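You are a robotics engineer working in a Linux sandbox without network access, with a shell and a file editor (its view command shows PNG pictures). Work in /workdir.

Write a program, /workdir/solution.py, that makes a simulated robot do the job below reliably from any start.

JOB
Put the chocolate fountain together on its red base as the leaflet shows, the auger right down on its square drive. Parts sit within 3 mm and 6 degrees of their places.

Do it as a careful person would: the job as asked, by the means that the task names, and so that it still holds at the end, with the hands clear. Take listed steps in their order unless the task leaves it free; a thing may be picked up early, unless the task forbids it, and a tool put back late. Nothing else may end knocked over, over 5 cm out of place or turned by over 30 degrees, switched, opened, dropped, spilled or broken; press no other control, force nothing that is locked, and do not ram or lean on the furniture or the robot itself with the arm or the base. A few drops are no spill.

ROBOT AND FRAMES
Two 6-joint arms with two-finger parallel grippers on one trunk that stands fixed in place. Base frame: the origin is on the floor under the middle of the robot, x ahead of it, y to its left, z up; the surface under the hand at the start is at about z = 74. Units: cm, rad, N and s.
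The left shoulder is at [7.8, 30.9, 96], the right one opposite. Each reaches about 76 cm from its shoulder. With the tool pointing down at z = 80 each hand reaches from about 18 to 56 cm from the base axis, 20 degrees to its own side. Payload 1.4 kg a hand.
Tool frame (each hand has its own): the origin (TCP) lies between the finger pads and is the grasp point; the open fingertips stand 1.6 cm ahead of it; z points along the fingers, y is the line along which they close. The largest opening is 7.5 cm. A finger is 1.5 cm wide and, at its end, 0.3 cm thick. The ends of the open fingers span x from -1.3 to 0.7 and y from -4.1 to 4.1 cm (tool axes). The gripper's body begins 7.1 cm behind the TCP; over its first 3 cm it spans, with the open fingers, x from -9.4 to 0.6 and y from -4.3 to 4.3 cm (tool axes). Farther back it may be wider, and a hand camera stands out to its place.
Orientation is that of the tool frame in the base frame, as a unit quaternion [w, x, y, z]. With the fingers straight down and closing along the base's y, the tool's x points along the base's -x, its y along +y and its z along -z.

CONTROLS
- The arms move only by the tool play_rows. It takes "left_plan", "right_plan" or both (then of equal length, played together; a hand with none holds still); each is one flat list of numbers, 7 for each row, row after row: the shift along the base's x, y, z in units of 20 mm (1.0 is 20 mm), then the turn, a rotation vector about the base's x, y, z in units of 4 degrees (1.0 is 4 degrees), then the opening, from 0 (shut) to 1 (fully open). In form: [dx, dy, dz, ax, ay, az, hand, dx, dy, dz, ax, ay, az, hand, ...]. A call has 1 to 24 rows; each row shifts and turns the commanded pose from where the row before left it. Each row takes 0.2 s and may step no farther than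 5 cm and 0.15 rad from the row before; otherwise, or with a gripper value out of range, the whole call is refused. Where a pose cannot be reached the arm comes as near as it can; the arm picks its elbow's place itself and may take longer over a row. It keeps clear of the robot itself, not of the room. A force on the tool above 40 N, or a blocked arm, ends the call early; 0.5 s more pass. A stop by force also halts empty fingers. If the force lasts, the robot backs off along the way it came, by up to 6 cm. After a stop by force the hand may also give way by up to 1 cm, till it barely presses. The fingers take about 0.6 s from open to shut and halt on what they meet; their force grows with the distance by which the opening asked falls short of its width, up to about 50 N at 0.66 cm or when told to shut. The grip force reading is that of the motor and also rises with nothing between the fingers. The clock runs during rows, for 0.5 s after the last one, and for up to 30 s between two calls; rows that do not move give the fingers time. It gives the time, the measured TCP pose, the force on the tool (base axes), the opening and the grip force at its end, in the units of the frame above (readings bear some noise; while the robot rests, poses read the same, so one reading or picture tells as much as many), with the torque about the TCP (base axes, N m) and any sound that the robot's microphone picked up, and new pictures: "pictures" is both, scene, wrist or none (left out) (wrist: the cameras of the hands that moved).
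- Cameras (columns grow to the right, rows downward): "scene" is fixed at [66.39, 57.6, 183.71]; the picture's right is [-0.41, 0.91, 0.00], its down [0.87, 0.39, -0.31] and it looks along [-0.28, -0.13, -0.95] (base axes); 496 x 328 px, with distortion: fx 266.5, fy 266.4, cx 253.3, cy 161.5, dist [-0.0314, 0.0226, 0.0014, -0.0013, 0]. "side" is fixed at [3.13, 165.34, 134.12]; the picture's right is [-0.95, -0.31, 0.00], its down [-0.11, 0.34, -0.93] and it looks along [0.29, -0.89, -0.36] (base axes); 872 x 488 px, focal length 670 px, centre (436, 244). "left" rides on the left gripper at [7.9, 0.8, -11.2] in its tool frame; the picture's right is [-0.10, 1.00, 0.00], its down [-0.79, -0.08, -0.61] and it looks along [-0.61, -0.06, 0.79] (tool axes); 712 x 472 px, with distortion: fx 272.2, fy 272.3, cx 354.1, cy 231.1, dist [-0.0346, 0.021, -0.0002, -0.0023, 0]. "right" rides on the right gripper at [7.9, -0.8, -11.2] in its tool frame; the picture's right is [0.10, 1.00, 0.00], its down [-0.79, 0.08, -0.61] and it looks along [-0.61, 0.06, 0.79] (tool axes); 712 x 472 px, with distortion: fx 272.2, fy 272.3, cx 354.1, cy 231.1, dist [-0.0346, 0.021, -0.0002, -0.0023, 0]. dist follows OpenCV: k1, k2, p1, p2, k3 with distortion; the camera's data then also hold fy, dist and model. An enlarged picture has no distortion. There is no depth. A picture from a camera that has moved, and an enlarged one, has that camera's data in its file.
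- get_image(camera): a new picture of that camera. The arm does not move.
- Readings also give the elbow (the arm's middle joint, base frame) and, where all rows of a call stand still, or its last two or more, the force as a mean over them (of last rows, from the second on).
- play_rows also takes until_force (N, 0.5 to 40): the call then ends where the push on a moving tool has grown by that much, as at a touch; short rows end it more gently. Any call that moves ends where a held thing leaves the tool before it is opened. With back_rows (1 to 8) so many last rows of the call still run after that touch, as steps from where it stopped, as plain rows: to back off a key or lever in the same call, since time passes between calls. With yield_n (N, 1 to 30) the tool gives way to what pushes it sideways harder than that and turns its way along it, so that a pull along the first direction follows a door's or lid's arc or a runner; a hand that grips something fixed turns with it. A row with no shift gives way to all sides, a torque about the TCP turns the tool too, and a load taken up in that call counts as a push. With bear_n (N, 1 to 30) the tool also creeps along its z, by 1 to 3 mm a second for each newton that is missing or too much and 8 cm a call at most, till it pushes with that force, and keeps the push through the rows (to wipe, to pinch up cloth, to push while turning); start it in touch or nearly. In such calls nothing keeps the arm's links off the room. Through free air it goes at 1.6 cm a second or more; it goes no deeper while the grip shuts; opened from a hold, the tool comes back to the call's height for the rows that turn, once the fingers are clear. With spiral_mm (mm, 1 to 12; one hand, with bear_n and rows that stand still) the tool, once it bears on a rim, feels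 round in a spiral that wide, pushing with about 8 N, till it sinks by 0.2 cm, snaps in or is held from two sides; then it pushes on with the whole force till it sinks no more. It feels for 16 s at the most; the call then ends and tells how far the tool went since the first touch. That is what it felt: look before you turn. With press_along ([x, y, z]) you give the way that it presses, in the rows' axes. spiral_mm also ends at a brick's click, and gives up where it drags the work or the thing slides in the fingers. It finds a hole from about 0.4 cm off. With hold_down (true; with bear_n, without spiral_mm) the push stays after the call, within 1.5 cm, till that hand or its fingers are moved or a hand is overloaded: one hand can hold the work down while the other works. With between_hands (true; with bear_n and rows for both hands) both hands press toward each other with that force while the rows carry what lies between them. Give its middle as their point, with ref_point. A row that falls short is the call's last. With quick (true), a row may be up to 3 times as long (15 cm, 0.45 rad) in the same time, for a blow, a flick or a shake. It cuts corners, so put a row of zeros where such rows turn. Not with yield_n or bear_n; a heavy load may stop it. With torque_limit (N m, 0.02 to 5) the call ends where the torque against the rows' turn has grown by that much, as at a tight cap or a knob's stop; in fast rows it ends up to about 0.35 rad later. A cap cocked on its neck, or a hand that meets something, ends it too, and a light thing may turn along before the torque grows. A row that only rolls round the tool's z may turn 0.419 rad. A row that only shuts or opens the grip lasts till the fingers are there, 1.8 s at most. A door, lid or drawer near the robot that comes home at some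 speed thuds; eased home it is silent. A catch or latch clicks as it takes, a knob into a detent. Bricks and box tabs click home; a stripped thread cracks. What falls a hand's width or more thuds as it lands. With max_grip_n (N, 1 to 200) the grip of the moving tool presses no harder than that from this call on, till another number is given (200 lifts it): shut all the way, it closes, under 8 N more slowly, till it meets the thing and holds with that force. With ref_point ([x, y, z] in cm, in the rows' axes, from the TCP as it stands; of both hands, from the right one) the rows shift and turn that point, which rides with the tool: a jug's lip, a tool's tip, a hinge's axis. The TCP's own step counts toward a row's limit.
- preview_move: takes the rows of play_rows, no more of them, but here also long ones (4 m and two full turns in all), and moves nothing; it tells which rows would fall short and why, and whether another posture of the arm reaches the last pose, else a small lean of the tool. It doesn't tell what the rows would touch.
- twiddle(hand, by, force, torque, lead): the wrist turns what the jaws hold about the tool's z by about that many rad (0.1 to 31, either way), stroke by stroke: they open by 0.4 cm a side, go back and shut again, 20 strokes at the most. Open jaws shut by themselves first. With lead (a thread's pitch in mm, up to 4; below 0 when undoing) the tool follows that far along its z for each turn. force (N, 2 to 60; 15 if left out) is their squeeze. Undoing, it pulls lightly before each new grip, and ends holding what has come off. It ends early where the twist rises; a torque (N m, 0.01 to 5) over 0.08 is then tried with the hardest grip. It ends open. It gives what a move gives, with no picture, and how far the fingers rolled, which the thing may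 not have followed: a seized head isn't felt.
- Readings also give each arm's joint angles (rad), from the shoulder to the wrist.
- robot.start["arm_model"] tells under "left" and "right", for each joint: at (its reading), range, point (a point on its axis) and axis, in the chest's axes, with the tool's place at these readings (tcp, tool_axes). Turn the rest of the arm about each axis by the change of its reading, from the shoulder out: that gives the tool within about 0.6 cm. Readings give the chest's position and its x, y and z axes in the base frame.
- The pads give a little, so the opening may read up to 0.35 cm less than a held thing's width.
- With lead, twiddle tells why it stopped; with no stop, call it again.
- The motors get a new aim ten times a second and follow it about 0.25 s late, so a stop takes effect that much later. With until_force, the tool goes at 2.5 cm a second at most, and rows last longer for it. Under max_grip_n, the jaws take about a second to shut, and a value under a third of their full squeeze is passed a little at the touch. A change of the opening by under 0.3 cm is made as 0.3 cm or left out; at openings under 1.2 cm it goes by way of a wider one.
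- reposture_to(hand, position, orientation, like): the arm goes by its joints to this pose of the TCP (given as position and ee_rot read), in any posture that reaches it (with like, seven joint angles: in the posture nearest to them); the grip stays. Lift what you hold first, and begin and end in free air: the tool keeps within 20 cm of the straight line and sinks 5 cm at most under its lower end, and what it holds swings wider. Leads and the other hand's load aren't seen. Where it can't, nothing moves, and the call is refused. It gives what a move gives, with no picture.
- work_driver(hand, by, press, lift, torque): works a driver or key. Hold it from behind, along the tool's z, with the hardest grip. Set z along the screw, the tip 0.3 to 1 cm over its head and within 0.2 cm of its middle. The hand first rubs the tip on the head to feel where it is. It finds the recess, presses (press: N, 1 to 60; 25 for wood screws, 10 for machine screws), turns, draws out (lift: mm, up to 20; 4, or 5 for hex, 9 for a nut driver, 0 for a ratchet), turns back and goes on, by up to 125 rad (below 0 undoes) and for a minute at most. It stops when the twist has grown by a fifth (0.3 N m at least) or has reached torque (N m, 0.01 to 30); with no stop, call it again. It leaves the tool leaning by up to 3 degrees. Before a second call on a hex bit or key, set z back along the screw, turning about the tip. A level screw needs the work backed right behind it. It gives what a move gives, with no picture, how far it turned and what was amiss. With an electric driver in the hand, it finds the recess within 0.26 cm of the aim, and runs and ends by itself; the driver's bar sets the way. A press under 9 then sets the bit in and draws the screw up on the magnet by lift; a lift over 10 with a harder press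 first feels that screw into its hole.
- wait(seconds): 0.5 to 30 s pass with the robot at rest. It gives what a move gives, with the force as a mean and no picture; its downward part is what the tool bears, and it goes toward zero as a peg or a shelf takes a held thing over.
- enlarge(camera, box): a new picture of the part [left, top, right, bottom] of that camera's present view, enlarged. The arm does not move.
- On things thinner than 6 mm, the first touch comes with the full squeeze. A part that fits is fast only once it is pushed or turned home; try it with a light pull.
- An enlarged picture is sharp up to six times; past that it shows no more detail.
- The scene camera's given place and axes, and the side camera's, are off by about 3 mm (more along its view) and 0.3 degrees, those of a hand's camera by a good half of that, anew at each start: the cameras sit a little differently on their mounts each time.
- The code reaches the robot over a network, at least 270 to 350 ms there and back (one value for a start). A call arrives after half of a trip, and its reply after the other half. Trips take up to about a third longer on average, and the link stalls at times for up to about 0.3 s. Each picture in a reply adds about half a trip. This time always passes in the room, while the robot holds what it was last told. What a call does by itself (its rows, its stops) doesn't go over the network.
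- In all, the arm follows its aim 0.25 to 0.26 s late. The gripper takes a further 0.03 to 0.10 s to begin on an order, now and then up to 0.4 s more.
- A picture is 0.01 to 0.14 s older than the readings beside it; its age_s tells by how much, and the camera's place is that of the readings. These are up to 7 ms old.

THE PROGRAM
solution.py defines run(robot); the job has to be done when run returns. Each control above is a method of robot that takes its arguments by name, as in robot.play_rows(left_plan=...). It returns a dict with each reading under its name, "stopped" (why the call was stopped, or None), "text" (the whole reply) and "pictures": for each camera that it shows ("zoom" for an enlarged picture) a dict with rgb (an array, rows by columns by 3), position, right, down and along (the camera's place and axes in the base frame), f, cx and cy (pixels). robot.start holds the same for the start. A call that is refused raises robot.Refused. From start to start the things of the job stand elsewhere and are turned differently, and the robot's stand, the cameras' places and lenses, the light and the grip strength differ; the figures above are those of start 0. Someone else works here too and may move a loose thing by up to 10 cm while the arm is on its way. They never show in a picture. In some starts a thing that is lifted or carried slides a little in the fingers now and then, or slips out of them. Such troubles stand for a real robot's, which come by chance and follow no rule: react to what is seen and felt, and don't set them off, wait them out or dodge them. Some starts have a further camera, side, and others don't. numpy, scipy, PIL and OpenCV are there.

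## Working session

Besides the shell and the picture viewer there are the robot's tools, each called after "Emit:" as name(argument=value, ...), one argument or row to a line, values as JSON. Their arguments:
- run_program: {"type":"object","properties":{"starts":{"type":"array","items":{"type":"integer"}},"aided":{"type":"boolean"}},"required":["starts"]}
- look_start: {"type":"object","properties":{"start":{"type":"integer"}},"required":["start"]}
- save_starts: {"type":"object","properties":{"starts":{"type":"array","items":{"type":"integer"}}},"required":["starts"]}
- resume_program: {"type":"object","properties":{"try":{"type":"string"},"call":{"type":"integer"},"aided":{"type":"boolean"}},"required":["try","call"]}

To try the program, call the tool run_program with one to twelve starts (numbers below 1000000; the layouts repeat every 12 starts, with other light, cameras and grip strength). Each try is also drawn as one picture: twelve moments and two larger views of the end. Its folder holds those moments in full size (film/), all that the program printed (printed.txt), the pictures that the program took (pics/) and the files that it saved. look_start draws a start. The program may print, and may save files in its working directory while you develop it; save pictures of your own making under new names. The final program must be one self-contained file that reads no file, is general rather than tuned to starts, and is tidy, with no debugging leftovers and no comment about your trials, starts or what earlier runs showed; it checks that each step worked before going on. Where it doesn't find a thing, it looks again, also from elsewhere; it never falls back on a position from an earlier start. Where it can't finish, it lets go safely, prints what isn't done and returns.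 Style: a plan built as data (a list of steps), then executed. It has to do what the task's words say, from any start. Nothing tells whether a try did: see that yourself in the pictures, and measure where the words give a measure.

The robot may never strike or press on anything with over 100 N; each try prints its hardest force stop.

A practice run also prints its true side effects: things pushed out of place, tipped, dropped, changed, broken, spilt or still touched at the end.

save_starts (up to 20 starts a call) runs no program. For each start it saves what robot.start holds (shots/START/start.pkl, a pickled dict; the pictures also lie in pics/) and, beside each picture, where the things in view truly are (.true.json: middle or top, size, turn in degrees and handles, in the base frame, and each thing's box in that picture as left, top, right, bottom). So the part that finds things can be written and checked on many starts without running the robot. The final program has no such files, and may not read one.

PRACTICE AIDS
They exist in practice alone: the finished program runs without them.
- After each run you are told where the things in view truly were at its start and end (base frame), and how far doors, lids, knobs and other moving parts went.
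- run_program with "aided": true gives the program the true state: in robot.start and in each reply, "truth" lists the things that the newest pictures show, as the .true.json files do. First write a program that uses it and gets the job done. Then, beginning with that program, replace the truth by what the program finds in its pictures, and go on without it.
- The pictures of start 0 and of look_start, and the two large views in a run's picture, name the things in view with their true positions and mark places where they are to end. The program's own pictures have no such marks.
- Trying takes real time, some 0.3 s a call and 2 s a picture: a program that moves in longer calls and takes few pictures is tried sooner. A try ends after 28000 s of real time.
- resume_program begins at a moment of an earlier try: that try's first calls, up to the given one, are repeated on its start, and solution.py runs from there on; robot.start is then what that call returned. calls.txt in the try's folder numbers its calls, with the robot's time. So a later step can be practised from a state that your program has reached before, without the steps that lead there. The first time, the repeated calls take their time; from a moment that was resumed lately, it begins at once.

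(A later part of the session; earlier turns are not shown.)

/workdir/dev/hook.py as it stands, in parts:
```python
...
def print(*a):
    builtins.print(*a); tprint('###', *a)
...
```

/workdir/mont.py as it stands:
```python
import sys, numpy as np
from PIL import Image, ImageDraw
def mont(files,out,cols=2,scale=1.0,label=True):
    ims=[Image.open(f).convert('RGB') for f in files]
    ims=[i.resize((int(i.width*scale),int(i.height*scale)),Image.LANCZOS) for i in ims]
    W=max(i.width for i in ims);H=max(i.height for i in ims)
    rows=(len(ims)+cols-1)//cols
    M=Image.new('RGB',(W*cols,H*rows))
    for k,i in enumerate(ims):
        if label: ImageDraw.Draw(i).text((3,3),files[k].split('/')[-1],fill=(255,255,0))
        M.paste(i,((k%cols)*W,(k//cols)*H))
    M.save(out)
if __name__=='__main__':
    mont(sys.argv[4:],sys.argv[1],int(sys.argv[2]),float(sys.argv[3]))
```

Emit:
run_program(
  starts=[324,325,326,327,328,329,330,331,332,333,334,335],
)

```text
start 324: the program ran to its end; ended at 695 s after 439 calls; force stops 0; side effects: none; picture: runs/044_start324/film.png
truly, at the start (base frame, cm): fountain base middle [38.1, 51.8, 79.1], turned -83.0 degrees; fountain bowl middle [35.5, 72.9, 76.1], turned -176.0 degrees; fountain auger middle [27.3, 23.1, 83.2], turned -87.0 degrees; fountain tower middle [22.8, 52.8, 81.7], turned -172.0 degrees; large fountain tier middle [40.7, 34.6, 75.6], turned -90.0 degrees; middle fountain tier middle [48.8, 14.4, 75.6], turned -132.0 degrees; small fountain tier middle [58.2, 49.8, 75.6], turned -110.0 degrees; fountain crown middle [52.2, 83.7, 75.3], turned -61.0 degrees; peg board middle [27.0, 28.1, 75.1], turned -87.0 degrees
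truly, at the end (base frame, cm): fountain base middle [38.1, 51.8, 79.1], turned -83.0 degrees; fountain bowl middle [38.5, 51.8, 83.1], turned 159.0 degrees; fountain auger middle [38.5, 51.8, 91.0], turned 7.0 degrees; fountain tower middle [38.6, 51.8, 89.1], turned 128.0 degrees; large fountain tier middle [38.6, 51.9, 86.9], turned -115.0 degrees; middle fountain tier middle [38.6, 51.9, 90.1], turned -82.0 degrees; small fountain tier middle [38.6, 51.9, 93.1], turned -119.0 degrees; fountain crown middle [38.6, 51.9, 97.1], turned -42.0 degrees; press barrel middle [28.5, -66.0, 79.0], turned -90.0 degrees
bowl: the crown is out of reach for that grasp

start 325: the program ran to its end; ended at 609 s after 389 calls; force stops 0; side effects: none; picture: runs/044_start325/film.png
truly, at the start (base frame, cm): fountain base middle [39.4, 45.4, 79.1], turned -92.0 degrees; fountain bowl middle [30.4, 72.4, 76.1], turned -60.0 degrees; fountain auger middle [29.4, 15.2, 83.2], turned -85.0 degrees; fountain tower middle [26.4, 44.2, 81.7], turned -3.0 degrees; large fountain tier middle [47.8, 27.0, 75.6], turned -76.0 degrees; middle fountain tier middle [43.0, 4.1, 75.6], turned 27.0 degrees; small fountain tier middle [52.0, 60.5, 75.6], turned -82.0 degrees; fountain crown middle [54.1, 41.2, 75.3], turned 168.0 degrees; barrel seal middle [28.5, -49.0, 74.2], turned -90.0 degrees; star die middle [39.5, -55.0, 77.1], turned -90.0 degrees; parts block middle [39.5, -60.0, 75.5], turned -90.0 degrees; peg board middle [28.9, 20.1, 75.1], turned -85.0 degrees; press piston middle [28.5, -60.0, 75.5], turned -90.0 degrees; press barrel middle [28.5, -71.0, 79.0], turned -90.0 degrees; leaflet middle [69.9, -62.0, 87.3], turned -90.0 degrees
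truly, at the end (base frame, cm): fountain base middle [39.4, 45.4, 79.1], turned -92.0 degrees; fountain bowl middle [39.8, 45.4, 83.1], turned -95.0 degrees; fountain auger middle [39.9, 45.4, 91.0], turned -2.0 degrees; fountain tower middle [39.9, 45.5, 89.1], turned -37.0 degrees; large fountain tier middle [39.9, 45.5, 86.9], turned -31.0 degrees; middle fountain tier middle [39.9, 45.5, 90.1], turned 82.0 degrees; small fountain tier middle [39.8, 45.5, 93.1], turned -67.0 degrees; fountain crown middle [39.9, 45.5, 97.1], turned 93.0 degrees; press barrel middle [28.5, -71.0, 79.0], turned -90.0 degrees; press piston middle [28.5, -60.0, 75.5], turned -90.0 degrees; barrel seal middle [28.5, -49.0, 74.2], turned -90.0 degrees

start 326: the program ran to its end; ended at 795 s after 473 calls; force stops 0; side effects: none; picture: runs/044_start326/film.png
truly, at the start (base frame, cm): fountain base middle [48.0, 9.7, 79.1], turned -132.0 degrees; fountain bowl middle [64.5, 26.2, 76.1], turned 38.0 degrees; fountain auger middle [22.9, -8.3, 83.2], turned -146.0 degrees; fountain tower middle [29.9, -6.7, 82.7], turned -142.0 degrees; large fountain tier middle [55.5, -18.7, 75.6], turned 54.0 degrees; middle fountain tier middle [36.3, -24.3, 75.6], turned -126.0 degrees; small fountain tier middle [64.1, -6.4, 75.6], turned -42.0 degrees; fountain crown middle [76.1, 10.3, 75.3], turned 43.0 degrees; peg board middle [27.0, -5.4, 75.1], turned -146.0 degrees
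truly, at the end (base frame, cm): fountain base middle [53.0, 7.8, 79.1], turned -137.0 degrees; fountain bowl middle [53.3, 7.5, 83.1], turned 23.0 degrees; fountain auger middle [53.3, 7.5, 91.0], turned -142.0 degrees; fountain tower middle [53.3, 7.5, 89.1], turned -107.0 degrees; large fountain tier middle [53.4, 7.6, 86.9], turned 103.0 degrees; middle fountain tier middle [53.4, 7.5, 90.1], turned -96.0 degrees; small fountain tier middle [53.4, 7.5, 93.1], turned -37.0 degrees; fountain crown middle [53.4, 7.5, 97.1], turned 73.0 degrees; leaflet middle [-1.5, -93.2, 87.3], turned -135.0 degrees
bowl: the base has been moved

start 327: the program ran to its end; ended at 741 s after 461 calls; force stops 0; side effects: none; picture: runs/044_start327/film.png
truly, at the start (base frame, cm): fountain base middle [51.5, 6.5, 79.1], turned -137.0 degrees; fountain bowl middle [66.6, 25.4, 76.1], turned -53.0 degrees; fountain auger middle [25.8, -5.8, 83.2], turned -138.0 degrees; fountain tower middle [43.3, 17.0, 81.7], turned -29.0 degrees; large fountain tier middle [41.3, -15.1, 75.6], turned -130.0 degrees; middle fountain tier middle [34.6, -35.8, 75.6], turned -20.0 degrees; small fountain tier middle [66.3, -7.0, 75.6], turned 131.0 degrees; fountain crown middle [72.9, 3.8, 75.3], turned 77.0 degrees; peg board middle [29.5, -2.5, 75.1], turned -138.0 degrees
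truly, at the end (base frame, cm): fountain base middle [51.5, 6.5, 79.1], turned -137.0 degrees; fountain bowl middle [51.8, 6.1, 83.1], turned -74.0 degrees; fountain auger middle [51.7, 6.2, 91.0], turned -142.0 degrees; fountain tower middle [51.8, 6.1, 89.1], turned -40.0 degrees; large fountain tier middle [51.8, 6.2, 86.9], turned -110.0 degrees; middle fountain tier middle [51.8, 6.2, 90.1], turned -10.0 degrees; small fountain tier middle [51.8, 6.1, 93.1], turned 151.0 degrees; fountain crown middle [51.8, 6.2, 97.1], turned 83.0 degrees; leaflet middle [-1.5, -93.2, 87.3], turned -135.0 degrees; parts block middle [-21.6, -70.4, 75.5], turned -135.0 degrees

start 328: the program ran to its end; ended at 629 s after 403 calls; force stops 0; side effects: none; picture: runs/044_start328/film.png
truly, at the start (base frame, cm): fountain base middle [37.8, 45.4, 79.1], turned -86.0 degrees; fountain bowl middle [32.5, 70.1, 76.1], turned -86.0 degrees; fountain auger middle [29.2, 16.7, 83.2], turned -90.0 degrees; fountain tower middle [30.0, 22.1, 82.7], turned -106.0 degrees; large fountain tier middle [42.0, 28.0, 75.6], turned -91.0 degrees; middle fountain tier middle [56.9, 10.4, 75.6], turned 120.0 degrees; small fountain tier middle [57.9, 55.4, 75.6], turned -106.0 degrees; fountain crown middle [58.5, 71.1, 75.3], turned 85.0 degrees; barrel seal middle [28.5, -49.0, 74.2], turned -90.0 degrees; star die middle [39.5, -55.0, 77.1], turned -90.0 degrees; parts block middle [39.5, -60.0, 75.5], turned -90.0 degrees; press piston middle [28.5, -60.0, 75.5], turned -90.0 degrees; peg board middle [29.2, 21.7, 75.1], turned -90.0 degrees; press barrel middle [28.5, -71.0, 79.0], turned -90.0 degrees; leaflet middle [69.9, -62.0, 87.3], turned -90.0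 degrees
truly, at the end (base frame, cm): fountain base middle [37.8, 45.4, 79.1], turned -86.0 degrees; fountain bowl middle [38.2, 45.5, 83.1], turned -121.0 degrees; fountain auger middle [38.2, 45.5, 91.0], turned 4.0 degrees; fountain tower middle [38.3, 45.5, 89.1], turned -31.0 degrees; large fountain tier middle [38.3, 45.6, 86.9], turned -137.0 degrees; middle fountain tier middle [38.3, 45.5, 90.1], turned 170.0 degrees; small fountain tier middle [38.3, 45.5, 93.1], turned -56.0 degrees; fountain crown middle [38.3, 45.5, 97.1], turned 75.0 degrees; press barrel middle [28.5, -71.0, 79.0], turned -90.0 degrees; press piston middle [28.5, -60.0, 75.5], turned -90.0 degrees; barrel seal middle [28.5, -49.0, 74.2], turned -90.0 degrees

start 329: the program ran to its end; ended at 676 s after 422 calls; force stops 0; side effects: none; picture: runs/044_start329/film.png
truly, at the start (base frame, cm): fountain base middle [51.1, 6.6, 79.1], turned -137.0 degrees; fountain bowl middle [64.0, 25.0, 76.1], turned -135.0 degrees; fountain auger middle [25.0, -8.8, 83.2], turned -144.0 degrees; fountain tower middle [37.3, 11.7, 81.7], turned -160.0 degrees; large fountain tier middle [49.6, -18.9, 75.6], turned -144.0 degrees; middle fountain tier middle [30.4, -26.8, 75.6], turned -23.0 degrees; small fountain tier middle [71.6, 8.7, 75.6], turned 52.0 degrees; fountain crown middle [59.9, -4.0, 75.3], turned -38.0 degrees; peg board middle [29.0, -5.9, 75.1], turned -144.0 degrees
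truly, at the end (base frame, cm): fountain base middle [51.1, 6.6, 79.1], turned -137.0 degrees; fountain bowl middle [51.5, 6.3, 83.1], turned -175.0 degrees; fountain auger middle [51.4, 6.2, 91.0], turned -138.0 degrees; fountain tower middle [51.5, 6.2, 89.1], turned -160.0 degrees; large fountain tier middle [51.5, 6.2, 86.9], turned -125.0 degrees; middle fountain tier middle [51.6, 6.2, 90.1], turned 6.0 degrees; small fountain tier middle [51.5, 6.2, 93.1], turned 62.0 degrees; fountain crown middle [51.5, 6.2, 97.1], turned -83.0 degrees; star die middle [-18.0, -66.8, 77.1], turned -135.0 degrees; leaflet middle [-1.5, -93.2, 87.3], turned -135.0 degrees; parts block middle [-21.6, -70.4, 75.5], turned -135.0 degrees
crown: the crown is out of reach for that grasp

start 330: the program ran to its end; ended at 787 s after 445 calls; force stops 0; side effects: none; picture: runs/044_start330/film.png
truly, at the start (base frame, cm): fountain base middle [51.9, 10.7, 79.1], turned 39.0 degrees; fountain bowl middle [67.6, 28.7, 76.1], turned -38.0 degrees; fountain auger middle [27.9, -6.1, 83.2], turned -137.0 degrees; fountain tower middle [35.1, 4.7, 82.7], turned 51.0 degrees; large fountain tier middle [46.0, -13.8, 75.6], turned 53.0 degrees; middle fountain tier middle [32.3, -24.1, 75.6], turned -140.0 degrees; small fountain tier middle [66.8, -5.7, 75.6], turned -74.0 degrees; fountain crown middle [77.7, 12.2, 75.3], turned 136.0 degrees; peg board middle [31.6, -2.6, 75.1], turned -137.0 degrees
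truly, at the end (base frame, cm): fountain base middle [51.9, 10.7, 79.1], turned 39.0 degrees; fountain bowl middle [51.7, 11.0, 83.1], turned -58.0 degrees; fountain auger middle [51.7, 11.0, 91.0], turned -142.0 degrees; fountain tower middle [51.8, 11.0, 89.1], turned 76.0 degrees; large fountain tier middle [51.8, 11.0, 86.9], turned 83.0 degrees; middle fountain tier middle [51.8, 11.0, 90.1], turned -100.0 degrees; small fountain tier middle [51.8, 11.1, 93.1], turned -56.0 degrees; fountain crown middle [51.8, 11.0, 97.1], turned 134.0 degrees; leaflet middle [-1.5, -93.2, 87.3], turned -135.0 degrees

start 331: the program ran to its end; ended at 785 s after 448 calls; force stops 0; side effects: none; picture: runs/044_start331/film.png
truly, at the start (base frame, cm): fountain base middle [50.8, 9.1, 79.1], turned -153.0 degrees; fountain bowl middle [65.5, 29.1, 76.1], turned 169.0 degrees; fountain auger middle [25.7, -5.8, 83.2], turned -132.0 degrees; fountain tower middle [36.5, -10.5, 81.7], turned -136.0 degrees; large fountain tier middle [46.0, -18.9, 75.6], turned -39.0 degrees; middle fountain tier middle [31.0, -32.0, 75.6], turned -162.0 degrees; small fountain tier middle [69.0, -0.3, 75.6], turned -9.0 degrees; fountain crown middle [79.7, 19.5, 75.3], turned 136.0 degrees; peg board middle [29.1, -2.1, 75.1], turned -132.0 degrees
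truly, at the end (base frame, cm): fountain base middle [50.8, 9.1, 79.1], turned -153.0 degrees; fountain bowl middle [51.0, 8.6, 83.1], turned 143.0 degrees; fountain auger middle [51.0, 8.6, 91.0], turned -64.0 degrees; fountain tower middle [51.1, 8.6, 89.1], turned -111.0 degrees; large fountain tier middle [51.1, 8.6, 86.9], turned -14.0 degrees; middle fountain tier middle [51.1, 8.6, 90.1], turned -122.0 degrees; small fountain tier middle [51.0, 8.6, 93.1], turned 10.0 degrees; fountain crown middle [51.1, 8.6, 97.1], turned 139.0 degrees; star die middle [-18.0, -66.8, 77.1], turned -135.0 degrees; leaflet middle [-1.5, -93.2, 87.3], turned -135.0 degrees; parts block middle [-21.6, -70.4, 75.5], turned -135.0 degrees

start 332: the program ran to its end; ended at 866 s after 502 calls; force stops 0; side effects: none; picture: runs/044_start332/film.png
truly, at the start (base frame, cm): fountain base middle [46.9, 8.8, 79.1], turned -134.0 degrees; fountain bowl middle [65.7, 29.3, 76.1], turned 164.0 degrees; fountain auger middle [27.2, -6.2, 83.2], turned -164.0 degrees; fountain tower middle [33.1, -24.3, 76.2], turned 177.0 degrees; large fountain tier middle [54.5, -17.1, 75.6], turned 119.0 degrees; middle fountain tier middle [24.2, -22.1, 75.6], turned 136.0 degrees; small fountain tier middle [68.8, 2.8, 75.6], turned -6.0 degrees; fountain crown middle [79.8, 19.3, 75.3], turned -39.0 degrees; peg board middle [32.0, -4.9, 75.1], turned -164.0 degrees
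truly, at the end (base frame, cm): fountain base middle [46.9, 8.8, 79.1], turned -134.0 degrees; fountain bowl middle [47.3, 8.5, 83.1], turned 144.0 degrees; fountain auger middle [47.3, 8.5, 91.0], turned -134.0 degrees; fountain tower middle [47.3, 8.6, 89.1], turned 35.0 degrees; large fountain tier middle [47.3, 8.6, 86.9], turned 155.0 degrees; middle fountain tier middle [47.4, 8.5, 90.1], turned -170.0 degrees; small fountain tier middle [47.3, 8.6, 93.1], turned 4.0 degrees; fountain crown middle [47.3, 8.5, 97.1], turned -53.0 degrees; star die middle [-18.0, -66.8, 77.1], turned -135.0 degrees; barrel seal middle [-21.6, -54.8, 74.2], turned -135.0 degrees; leaflet middle [-1.5, -93.2, 87.3], turned -135.0 degrees; parts block middle [-21.6, -70.4, 75.5], turned -135.0 degrees
bowl: the crown is out of reach for that grasp
bowl: the crown is out of reach for that grasp
bowl: the bowl has been moved

start 333: the program ran to its end; ended at 714 s after 403 calls; force stops 0; side effects: none; picture: runs/044_start333/film.png
truly, at the start (base frame, cm): fountain base middle [40.2, 46.8, 79.1], turned -85.0 degrees; fountain bowl middle [38.3, 78.7, 76.1], turned -77.0 degrees; fountain auger middle [33.2, 16.6, 83.2], turned -91.0 degrees; fountain tower middle [31.0, 23.3, 82.7], turned -71.0 degrees; large fountain tier middle [52.9, 27.9, 75.6], turned -117.0 degrees; middle fountain tier middle [53.1, 9.6, 75.6], turned -76.0 degrees; small fountain tier middle [58.9, 50.2, 75.6], turned -63.0 degrees; fountain crown middle [58.1, 78.1, 75.3], turned 77.0 degrees; barrel seal middle [33.5, -49.0, 74.2], turned -90.0 degrees; star die middle [44.5, -55.0, 77.1], turned -90.0 degrees; parts block middle [44.5, -60.0, 75.5], turned -90.0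 degrees; press piston middle [33.5, -60.0, 75.5], turned -90.0 degrees; press barrel middle [33.5, -71.0, 79.0], turned -90.0 degrees; peg board middle [33.3, 21.6, 75.1], turned -91.0 degrees
truly, at the end (base frame, cm): fountain base middle [40.2, 46.8, 79.1], turned -85.0 degrees; fountain bowl middle [40.7, 46.9, 83.1], turned -107.0 degrees; fountain auger middle [40.6, 46.9, 91.0], turned 6.0 degrees; fountain tower middle [40.7, 46.9, 89.1], turned 4.0 degrees; large fountain tier middle [40.7, 46.9, 86.9], turned -122.0 degrees; middle fountain tier middle [40.8, 46.9, 90.1], turned -36.0 degrees; small fountain tier middle [40.7, 46.9, 93.1], turned -103.0 degrees; fountain crown middle [40.7, 46.9, 97.1], turned 64.0 degrees

start 334: the program ran to its end; ended at 836 s after 486 calls; force stops 0; side effects: none; picture: runs/044_start334/film.png
truly, at the start (base frame, cm): fountain base middle [51.1, 6.9, 79.1], turned -136.0 degrees; fountain bowl middle [63.6, 27.8, 76.1], turned -84.0 degrees; fountain auger middle [26.9, -7.4, 83.2], turned -160.0 degrees; fountain tower middle [41.0, 17.0, 81.7], turned 178.0 degrees; large fountain tier middle [48.6, -17.8, 75.6], turned 52.0 degrees; middle fountain tier middle [36.9, -30.7, 75.6], turned 127.0 degrees; small fountain tier middle [63.9, -3.8, 75.6], turned 174.0 degrees; fountain crown middle [73.0, 8.0, 75.3], turned -134.0 degrees; peg board middle [31.6, -5.7, 75.1], turned -160.0 degrees
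truly, at the end (base frame, cm): fountain base middle [51.1, 6.9, 79.1], turned -136.0 degrees; fountain bowl middle [51.4, 6.5, 83.1], turned -109.0 degrees; fountain auger middle [51.4, 6.5, 91.0], turned -136.0 degrees; fountain tower middle [51.5, 6.5, 89.1], turned 172.0 degrees; large fountain tier middle [51.5, 6.6, 86.9], turned 72.0 degrees; middle fountain tier middle [51.5, 6.6, 90.1], turned 152.0 degrees; small fountain tier middle [51.5, 6.5, 93.1], turned 164.0 degrees; fountain crown middle [51.5, 6.6, 97.1], turned 151.0 degrees; leaflet middle [-1.5, -93.2, 87.3], turned -135.0 degrees; parts block middle [-21.6, -70.4, 75.5], turned -135.0 degrees

start 335: the program ran to its end; ended at 852 s after 490 calls; force stops 0; side effects: none; picture: runs/044_start335/film.png
truly, at the start (base frame, cm): fountain base middle [53.6, 8.4, 79.1], turned 137.0 degrees; fountain bowl middle [69.0, 24.9, 76.1], turned -146.0 degrees; fountain auger middle [24.4, -9.0, 83.2], turned -134.0 degrees; fountain tower middle [34.1, 10.3, 81.7], turned -176.0 degrees; large fountain tier middle [51.6, -16.4, 75.6], turned -138.0 degrees; middle fountain tier middle [40.1, -26.7, 75.6], turned -126.0 degrees; small fountain tier middle [64.3, -7.7, 75.6], turned -155.0 degrees; fountain crown middle [71.4, 0.7, 75.3], turned -75.0 degrees; peg board middle [27.9, -5.4, 75.1], turned -134.0 degrees
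truly, at the end (base frame, cm): fountain base middle [53.6, 8.4, 79.1], turned 137.0 degrees; fountain bowl middle [53.4, 8.1, 83.1], turned -180.0 degrees; fountain auger middle [53.4, 8.1, 91.0], turned -134.0 degrees; fountain tower middle [53.4, 8.1, 89.1], turned -170.0 degrees; large fountain tier middle [53.5, 8.1, 86.9], turned -143.0 degrees; middle fountain tier middle [53.5, 8.0, 90.1], turned -91.0 degrees; small fountain tier middle [53.4, 8.1, 93.1], turned -140.0 degrees; fountain crown middle [53.5, 8.1, 97.1], turned 20.0 degrees; leaflet middle [-1.5, -93.2, 87.3], turned -135.0 degrees; parts block middle [-21.6, -70.4, 75.5], turned -135.0 degrees; barrel seal middle [-21.6, -54.8, 74.2], turned -135.0 degrees
bowl: the bowl is not where it was
```

```bash
cd /workdir && cmp solution.py dev/solution_044.py && echo same && ls runs/044_start335 runs/044_start335/film && ls runs/044_start335/pics | wc -l && for s in $(seq 324 335); do echo "== $s: $(tr '\n' ';' < runs/044_start$s/printed.txt)"; done; head -60 runs/044_start335/calls.txt | cut -c1-160; grep -il "thud\|left the tool\|leaves" runs/044_start*/calls.txt
```

```text
same
runs/044_start335:
calls.txt
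film
film.png
pics
printed.txt
solution.py

runs/044_start335/film:
00_0s.png
01_43s.png
02_86s.png
03_165s.png
04_228s.png
05_321s.png
06_402s.png
07_486s.png
08_547s.png
09_684s.png
10_774s.png
11_852s.png
280
== 324: bowl: the crown is out of reach for that grasp;
== 325: 
== 326: bowl: the base has been moved;
== 327: 
== 328: 
== 329: crown: the crown is out of reach for that grasp;
== 330: 
== 331: 
== 332: bowl: the crown is out of reach for that grasp;bowl: the crown is out of reach for that grasp;bowl: the bowl has been moved;
== 333: 
== 334: 
== 335: bowl: the bowl is not where it was;
1 3.4 s play_rows
2 6.9 s play_rows
3 11.1 s play_rows
4 15.3 s play_rows
5 15.7 s get_image
6 16.9 s enlarge
7 18.4 s enlarge
8 19.8 s enlarge
9 21.3 s enlarge
10 22.7 s enlarge
11 23.6 s enlarge
12 24.9 s enlarge
13 26.5 s enlarge
14 28.0 s enlarge
15 34.4 s play_rows
16 38.4 s play_rows
17 42.5 s play_rows
18 42.9 s get_image
19 44.8 s wait
20 45.1 s get_image
21 48.5 s play_rows
22 48.9 s get_image
23 50.9 s wait
24 51.2 s get_image
25 53.5 s play_rows
26 59.2 s play_rows
27 59.6 s get_image
28 61.4 s wait
29 61.8 s get_image
30 64.4 s play_rows
31 65.8 s wait
32 66.1 s get_image
33 68.5 s play_rows
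34 69.6 s play_rows
35 70.7 s play_rows
36 72.0 s wait
37 72.4 s get_image
38 74.3 s play_rows
39 76.9 s play_rows
40 78.2 s wait
41 78.6 s get_image
42 83.0 s play_rows
43 86.5 s play_rows
44 86.8 s get_image
45 88.8 s wait
46 89.1 s get_image
47 91.8 s play_rows
48 93.7 s play_rows
49 94.8 s play_rows
50 96.3 s play_rows
51 98.9 s play_rows
52 100.2 s wait
53 100.7 s get_image
54 105.9 s play_rows
55 110.2 s play_rows
56 114.3 s play_rows
57 118.4 s play_rows
58 118.8 s get_image
59 120.6 s wait
60 121.1 s get_image
```

View /workdir/runs/044_start335/film.png

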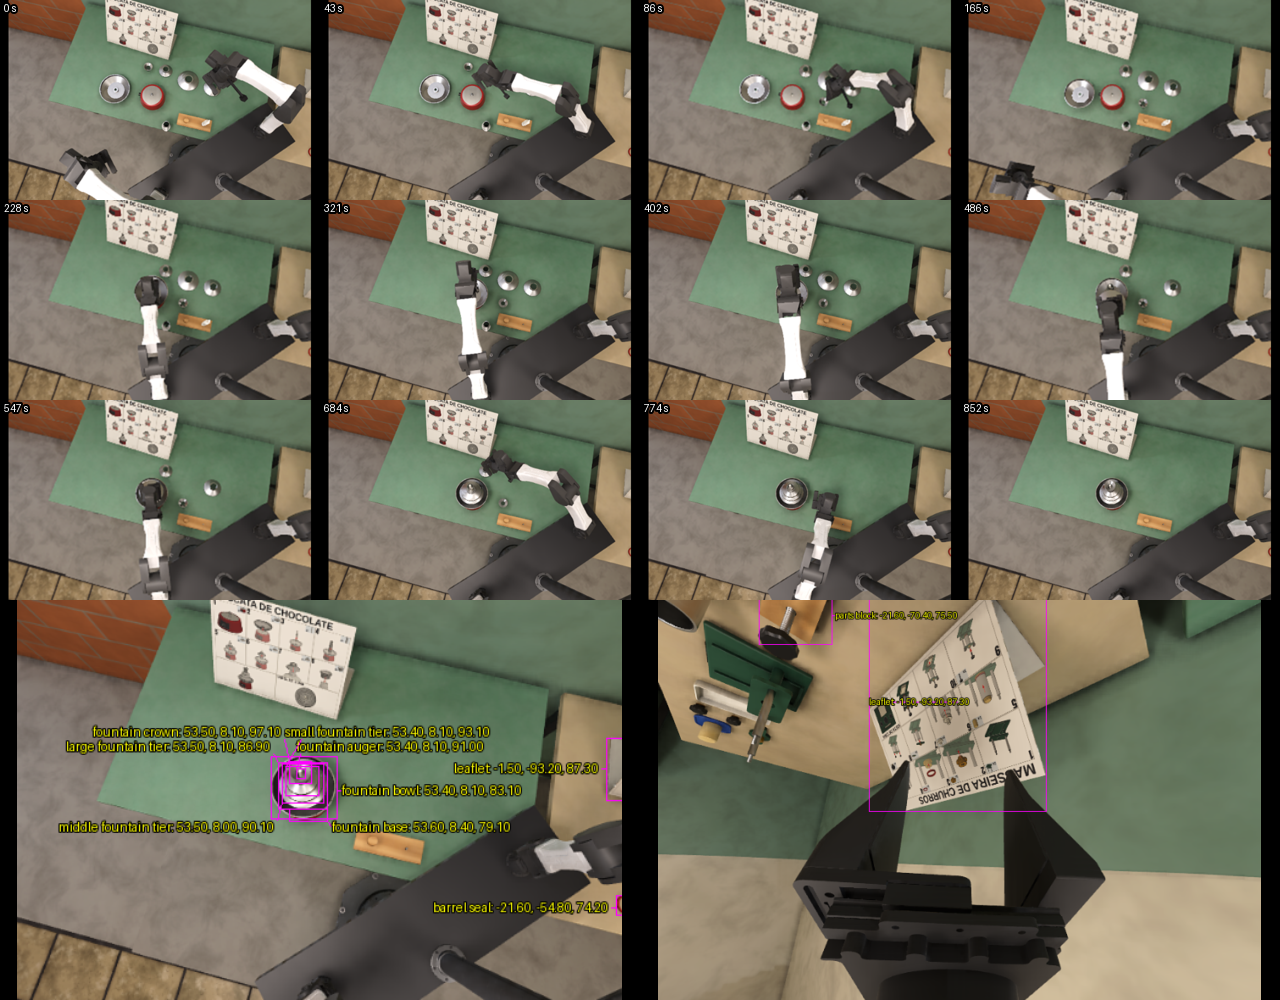

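```bash
cd /workdir && grep -n "Lost\b" solution.py; grep -n "class Lost" -A8 solution.py; sed -n 58,92p runs/044_start335/calls.txt; ls runs/044_start335/pics | grep png | sed -n 20,48p | tr '\n' ' '; cat dev/mont.py
```

```text
781:class Lost(Setback):
986:            raise Lost(dropped, self.held)
1764:                    raise Lost(name, self.poses[name])
1948:        raise Lost(step.part, self.poses[step.part], "cannot be taken as it seems to lie")
2078:            raise Lost(name, T)
2136:            if isinstance(setback, Lost):
781:class Lost(Setback):
782-    """A thing has to be sought afresh."""
783-
784-    def __init__(self, name, last, why="is not where it was"):
785-        super().__init__(f"the {name} {why}")
786-        self.name, self.last = name, last
787-
788-
789-def gape(grip):
58 118.8 s get_image
59 120.6 s wait
60 121.1 s get_image
61 124.7 s play_rows
62 125.0 s get_image
63 127.0 s wait
64 127.3 s get_image
65 129.5 s play_rows
66 134.1 s play_rows
67 134.4 s get_image
68 136.4 s wait
69 136.8 s get_image
70 139.4 s play_rows
71 140.7 s wait
72 141.1 s get_image
73 143.8 s play_rows
74 144.9 s play_rows
75 146.3 s wait
76 146.7 s get_image
77 148.5 s play_rows
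78 149.6 s play_rows
79 151.1 s play_rows
80 153.3 s play_rows
81 154.8 s wait
82 155.1 s get_image
83 158.1 s play_rows
84 159.8 s play_rows
85 165.0 s play_rows
86 170.1 s play_rows
87 170.5 s get_image
88 171.7 s enlarge
89 174.6 s play_rows
90 179.9 s play_rows
91 185.1 s play_rows
92 185.5 s get_image
037_right.png 041_right.png 047_right.png 052_right.png 056_scene.png 058_right.png 067_right.png 074_scene.png 076_left.png 078_scene.png 080_left.png 084_scene.png 086_left.png 089_left.png 094_left.png 101_left.png 107_scene.png 108_zoom.png 113_scene.png 115_left.png 118_left.png 123_left.png 127_left.png 130_scene.png 132_left.png 134_scene.png 136_left.png 142_left.png 150_left.png import sys,cv2,numpy as np,glob
d=sys.argv[1]; names=sys.argv[3:]; cols=int(sys.argv[2])
W=1500//cols; H=int(W*472/712)
ims=[]
for n in names:
    im=cv2.imread(f'{d}/pics/{n}.png'); im=cv2.resize(im,(W,H),interpolation=cv2.INTER_AREA if im.shape[1]>W else cv2.INTER_CUBIC)
    cv2.putText(im,n,(4,16),0,.55,(0,255,255),1,cv2.LINE_AA); ims.append(im)
while len(ims)%cols: ims.append(np.zeros_like(ims[0]))
cv2.imwrite('/tmp/a.png',np.vstack([np.hstack(ims[i:i+cols]) for i in range(0,len(ims),cols)]))
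```

```bash
cd /workdir && python3 - <<'E'
import numpy as np
# start: base x, y, yaw; auger yaw; xy of bowl, auger, tower, large, middle, small, crown (as reported at the end)
D={324:(38.1,51.8,-83,7,[(38.5,51.8),(38.5,51.8),(38.6,51.8),(38.6,51.9),(38.6,51.9),(38.6,51.9),(38.6,51.9)]),
325:(39.4,45.4,-92,-2,[(39.8,45.4),(39.9,45.4),(39.9,45.5),(39.9,45.5),(39.9,45.5),(39.8,45.5),(39.9,45.5)]),
326:(53.0,7.8,-137,-142,[(53.3,7.5),(53.3,7.5),(53.3,7.5),(53.4,7.6),(53.4,7.5),(53.4,7.5),(53.4,7.5)]),
327:(51.5,6.5,-137,-142,[(51.8,6.1),(51.7,6.2),(51.8,6.1),(51.8,6.2),(51.8,6.2),(51.8,6.1),(51.8,6.2)]),
328:(37.8,45.4,-86,4,[(38.2,45.5),(38.2,45.5),(38.3,45.5),(38.3,45.6),(38.3,45.5),(38.3,45.5),(38.3,45.5)]),
329:(51.1,6.6,-137,-138,[(51.5,6.3),(51.4,6.2),(51.5,6.2),(51.5,6.2),(51.6,6.2),(51.5,6.2),(51.5,6.2)]),
330:(51.9,10.7,39,-142,[(51.7,11.0),(51.7,11.0),(51.8,11.0),(51.8,11.0),(51.8,11.0),(51.8,11.1),(51.8,11.0)]),
331:(50.8,9.1,-153,-64,[(51.0,8.6),(51.0,8.6),(51.1,8.6),(51.1,8.6),(51.1,8.6),(51.0,8.6),(51.1,8.6)]),
332:(46.9,8.8,-134,-134,[(47.3,8.5),(47.3,8.5),(47.3,8.6),(47.3,8.6),(47.4,8.5),(47.3,8.6),(47.3,8.5)]),
333:(40.2,46.8,-85,6,[(40.7,46.9),(40.6,46.9),(40.7,46.9),(40.7,46.9),(40.8,46.9),(40.7,46.9),(40.7,46.9)]),
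334:(51.1,6.9,-136,-136,[(51.4,6.5),(51.4,6.5),(51.5,6.5),(51.5,6.6),(51.5,6.6),(51.5,6.5),(51.5,6.6)]),
335:(53.6,8.4,137,-134,[(53.4,8.1),(53.4,8.1),(53.4,8.1),(53.5,8.1),(53.5,8.0),(53.4,8.1),(53.5,8.1)])}
for s,(x,y,a,g,P) in D.items():
    ax=np.array([x,y])+0.4*np.array([-np.sin(np.radians(a)),np.cos(np.radians(a))])
    print(s,'worst off axis %.1f mm'%(10*np.linalg.norm(np.array(P)-ax,axis=1).max()),'auger vs drive',(g-a+45)%90-45)
E
```

```text
324 worst off axis 1.2 mm auger vs drive 0
325 worst off axis 1.5 mm auger vs drive 0
326 worst off axis 1.6 mm auger vs drive -5
327 worst off axis 1.1 mm auger vs drive -5
328 worst off axis 2.0 mm auger vs drive 0
329 worst off axis 2.5 mm auger vs drive -1
330 worst off axis 1.8 mm auger vs drive -1
331 worst off axis 1.9 mm auger vs drive -1
332 worst off axis 2.1 mm auger vs drive 0
333 worst off axis 2.1 mm auger vs drive 1
334 worst off axis 1.7 mm auger vs drive 0
335 worst off axis 2.0 mm auger vs drive -1
```

```bash
cd /workdir && python3 dev/mont.py runs/044_start335 3 084_scene 089_left 094_left 101_left 107_scene 108_zoom && sed -n 970,990p solution.py
```

```text
            self.heed(self.robot.wait(seconds=0.5))
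            if np.linalg.norm((self.chain.forward(self.q) - before)[:3, 3]) < 0.2:
                break

    def heed(self, reply):
        """Take in the readings, and react to a stop or to the loss of the held part."""
        q, self.width = self.reading(reply)
        self.slack = np.clip(self.slack + (q - self.q) / (0.12 * DEG), -1, 1)
        self.travel += float(np.linalg.norm(q - self.q))
        self.q = q
        if reply["stopped"]:
            self.aim = q
        if self.load and ("left the tool" in str(reply["stopped"])
                          or self.width < max(self.grip.width - 0.9, 0.25 * self.grip.width)):
            dropped, self.load = self.load, None
            self.open_to(gape(self.grip))
            raise Lost(dropped, self.held)
        if reply["stopped"]:
            raise Setback(f"the {self.side} arm was {reply['stopped']}")

    def move(self, goal, pace, learn=True):
```

View /tmp/a.png

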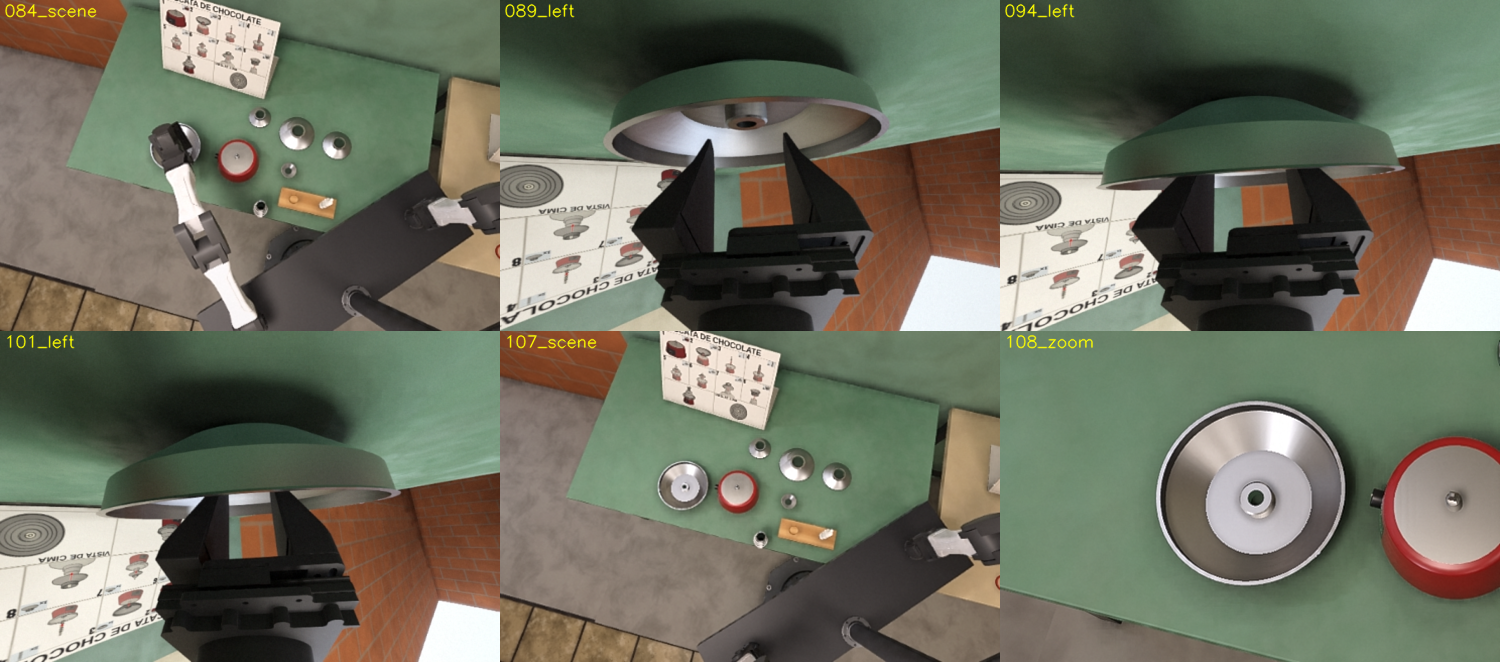

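```bash
cd /workdir && cmp solution.py runs/044_start335/solution.py && echo "final file is the one that was tried"; grep -n -i -E "truth|pickle|open\(|tprint|imwrite|\bdev\b|trial|start [0-9]|run [0-9]|todo" solution.py; grep -n "^import\|^from\|print(" solution.py; head -20 solution.py
```

```text
final file is the one that was tried
572:            trial = copy(self)
573:            trial.twist = twist
574:            trial.pull(*outlined, lambda gap: (gap, np.full(len(gap), 0.2)))
575:            best = max(best, trial.refine(), key=lambda fit: fit.merit)
7:from collections import namedtuple
8:from contextlib import suppress
9:from copy import copy
10:from functools import cached_property, partial
11:from itertools import product
13:import cv2
14:import numpy as np
15:from scipy.sparse.csgraph import dijkstra
16:from scipy.spatial import ConvexHull
17:from scipy.spatial.transform import Rotation
2135:            print(f"{steps[0].part}: {setback}")
2160:        print(f"Not fitted: {', '.join(step.part for step in steps)} ({reason})")
"""Put the chocolate fountain together on its base.

The parts are found by fitting models of their shapes to the camera pictures. PLAN lists them in
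the order of assembly; each is taken, lined up over the fountain under a hand camera, lowered or
turned onto its seat and checked before the next one's turn comes.
"""
from collections import namedtuple
from contextlib import suppress
from copy import copy
from functools import cached_property, partial
from itertools import product

import cv2
import numpy as np
from scipy.sparse.csgraph import dijkstra
from scipy.spatial import ConvexHull
from scipy.spatial.transform import Rotation

UP = np.array([0.0, 0.0, 1.0])
DEG = np.pi / 180
```

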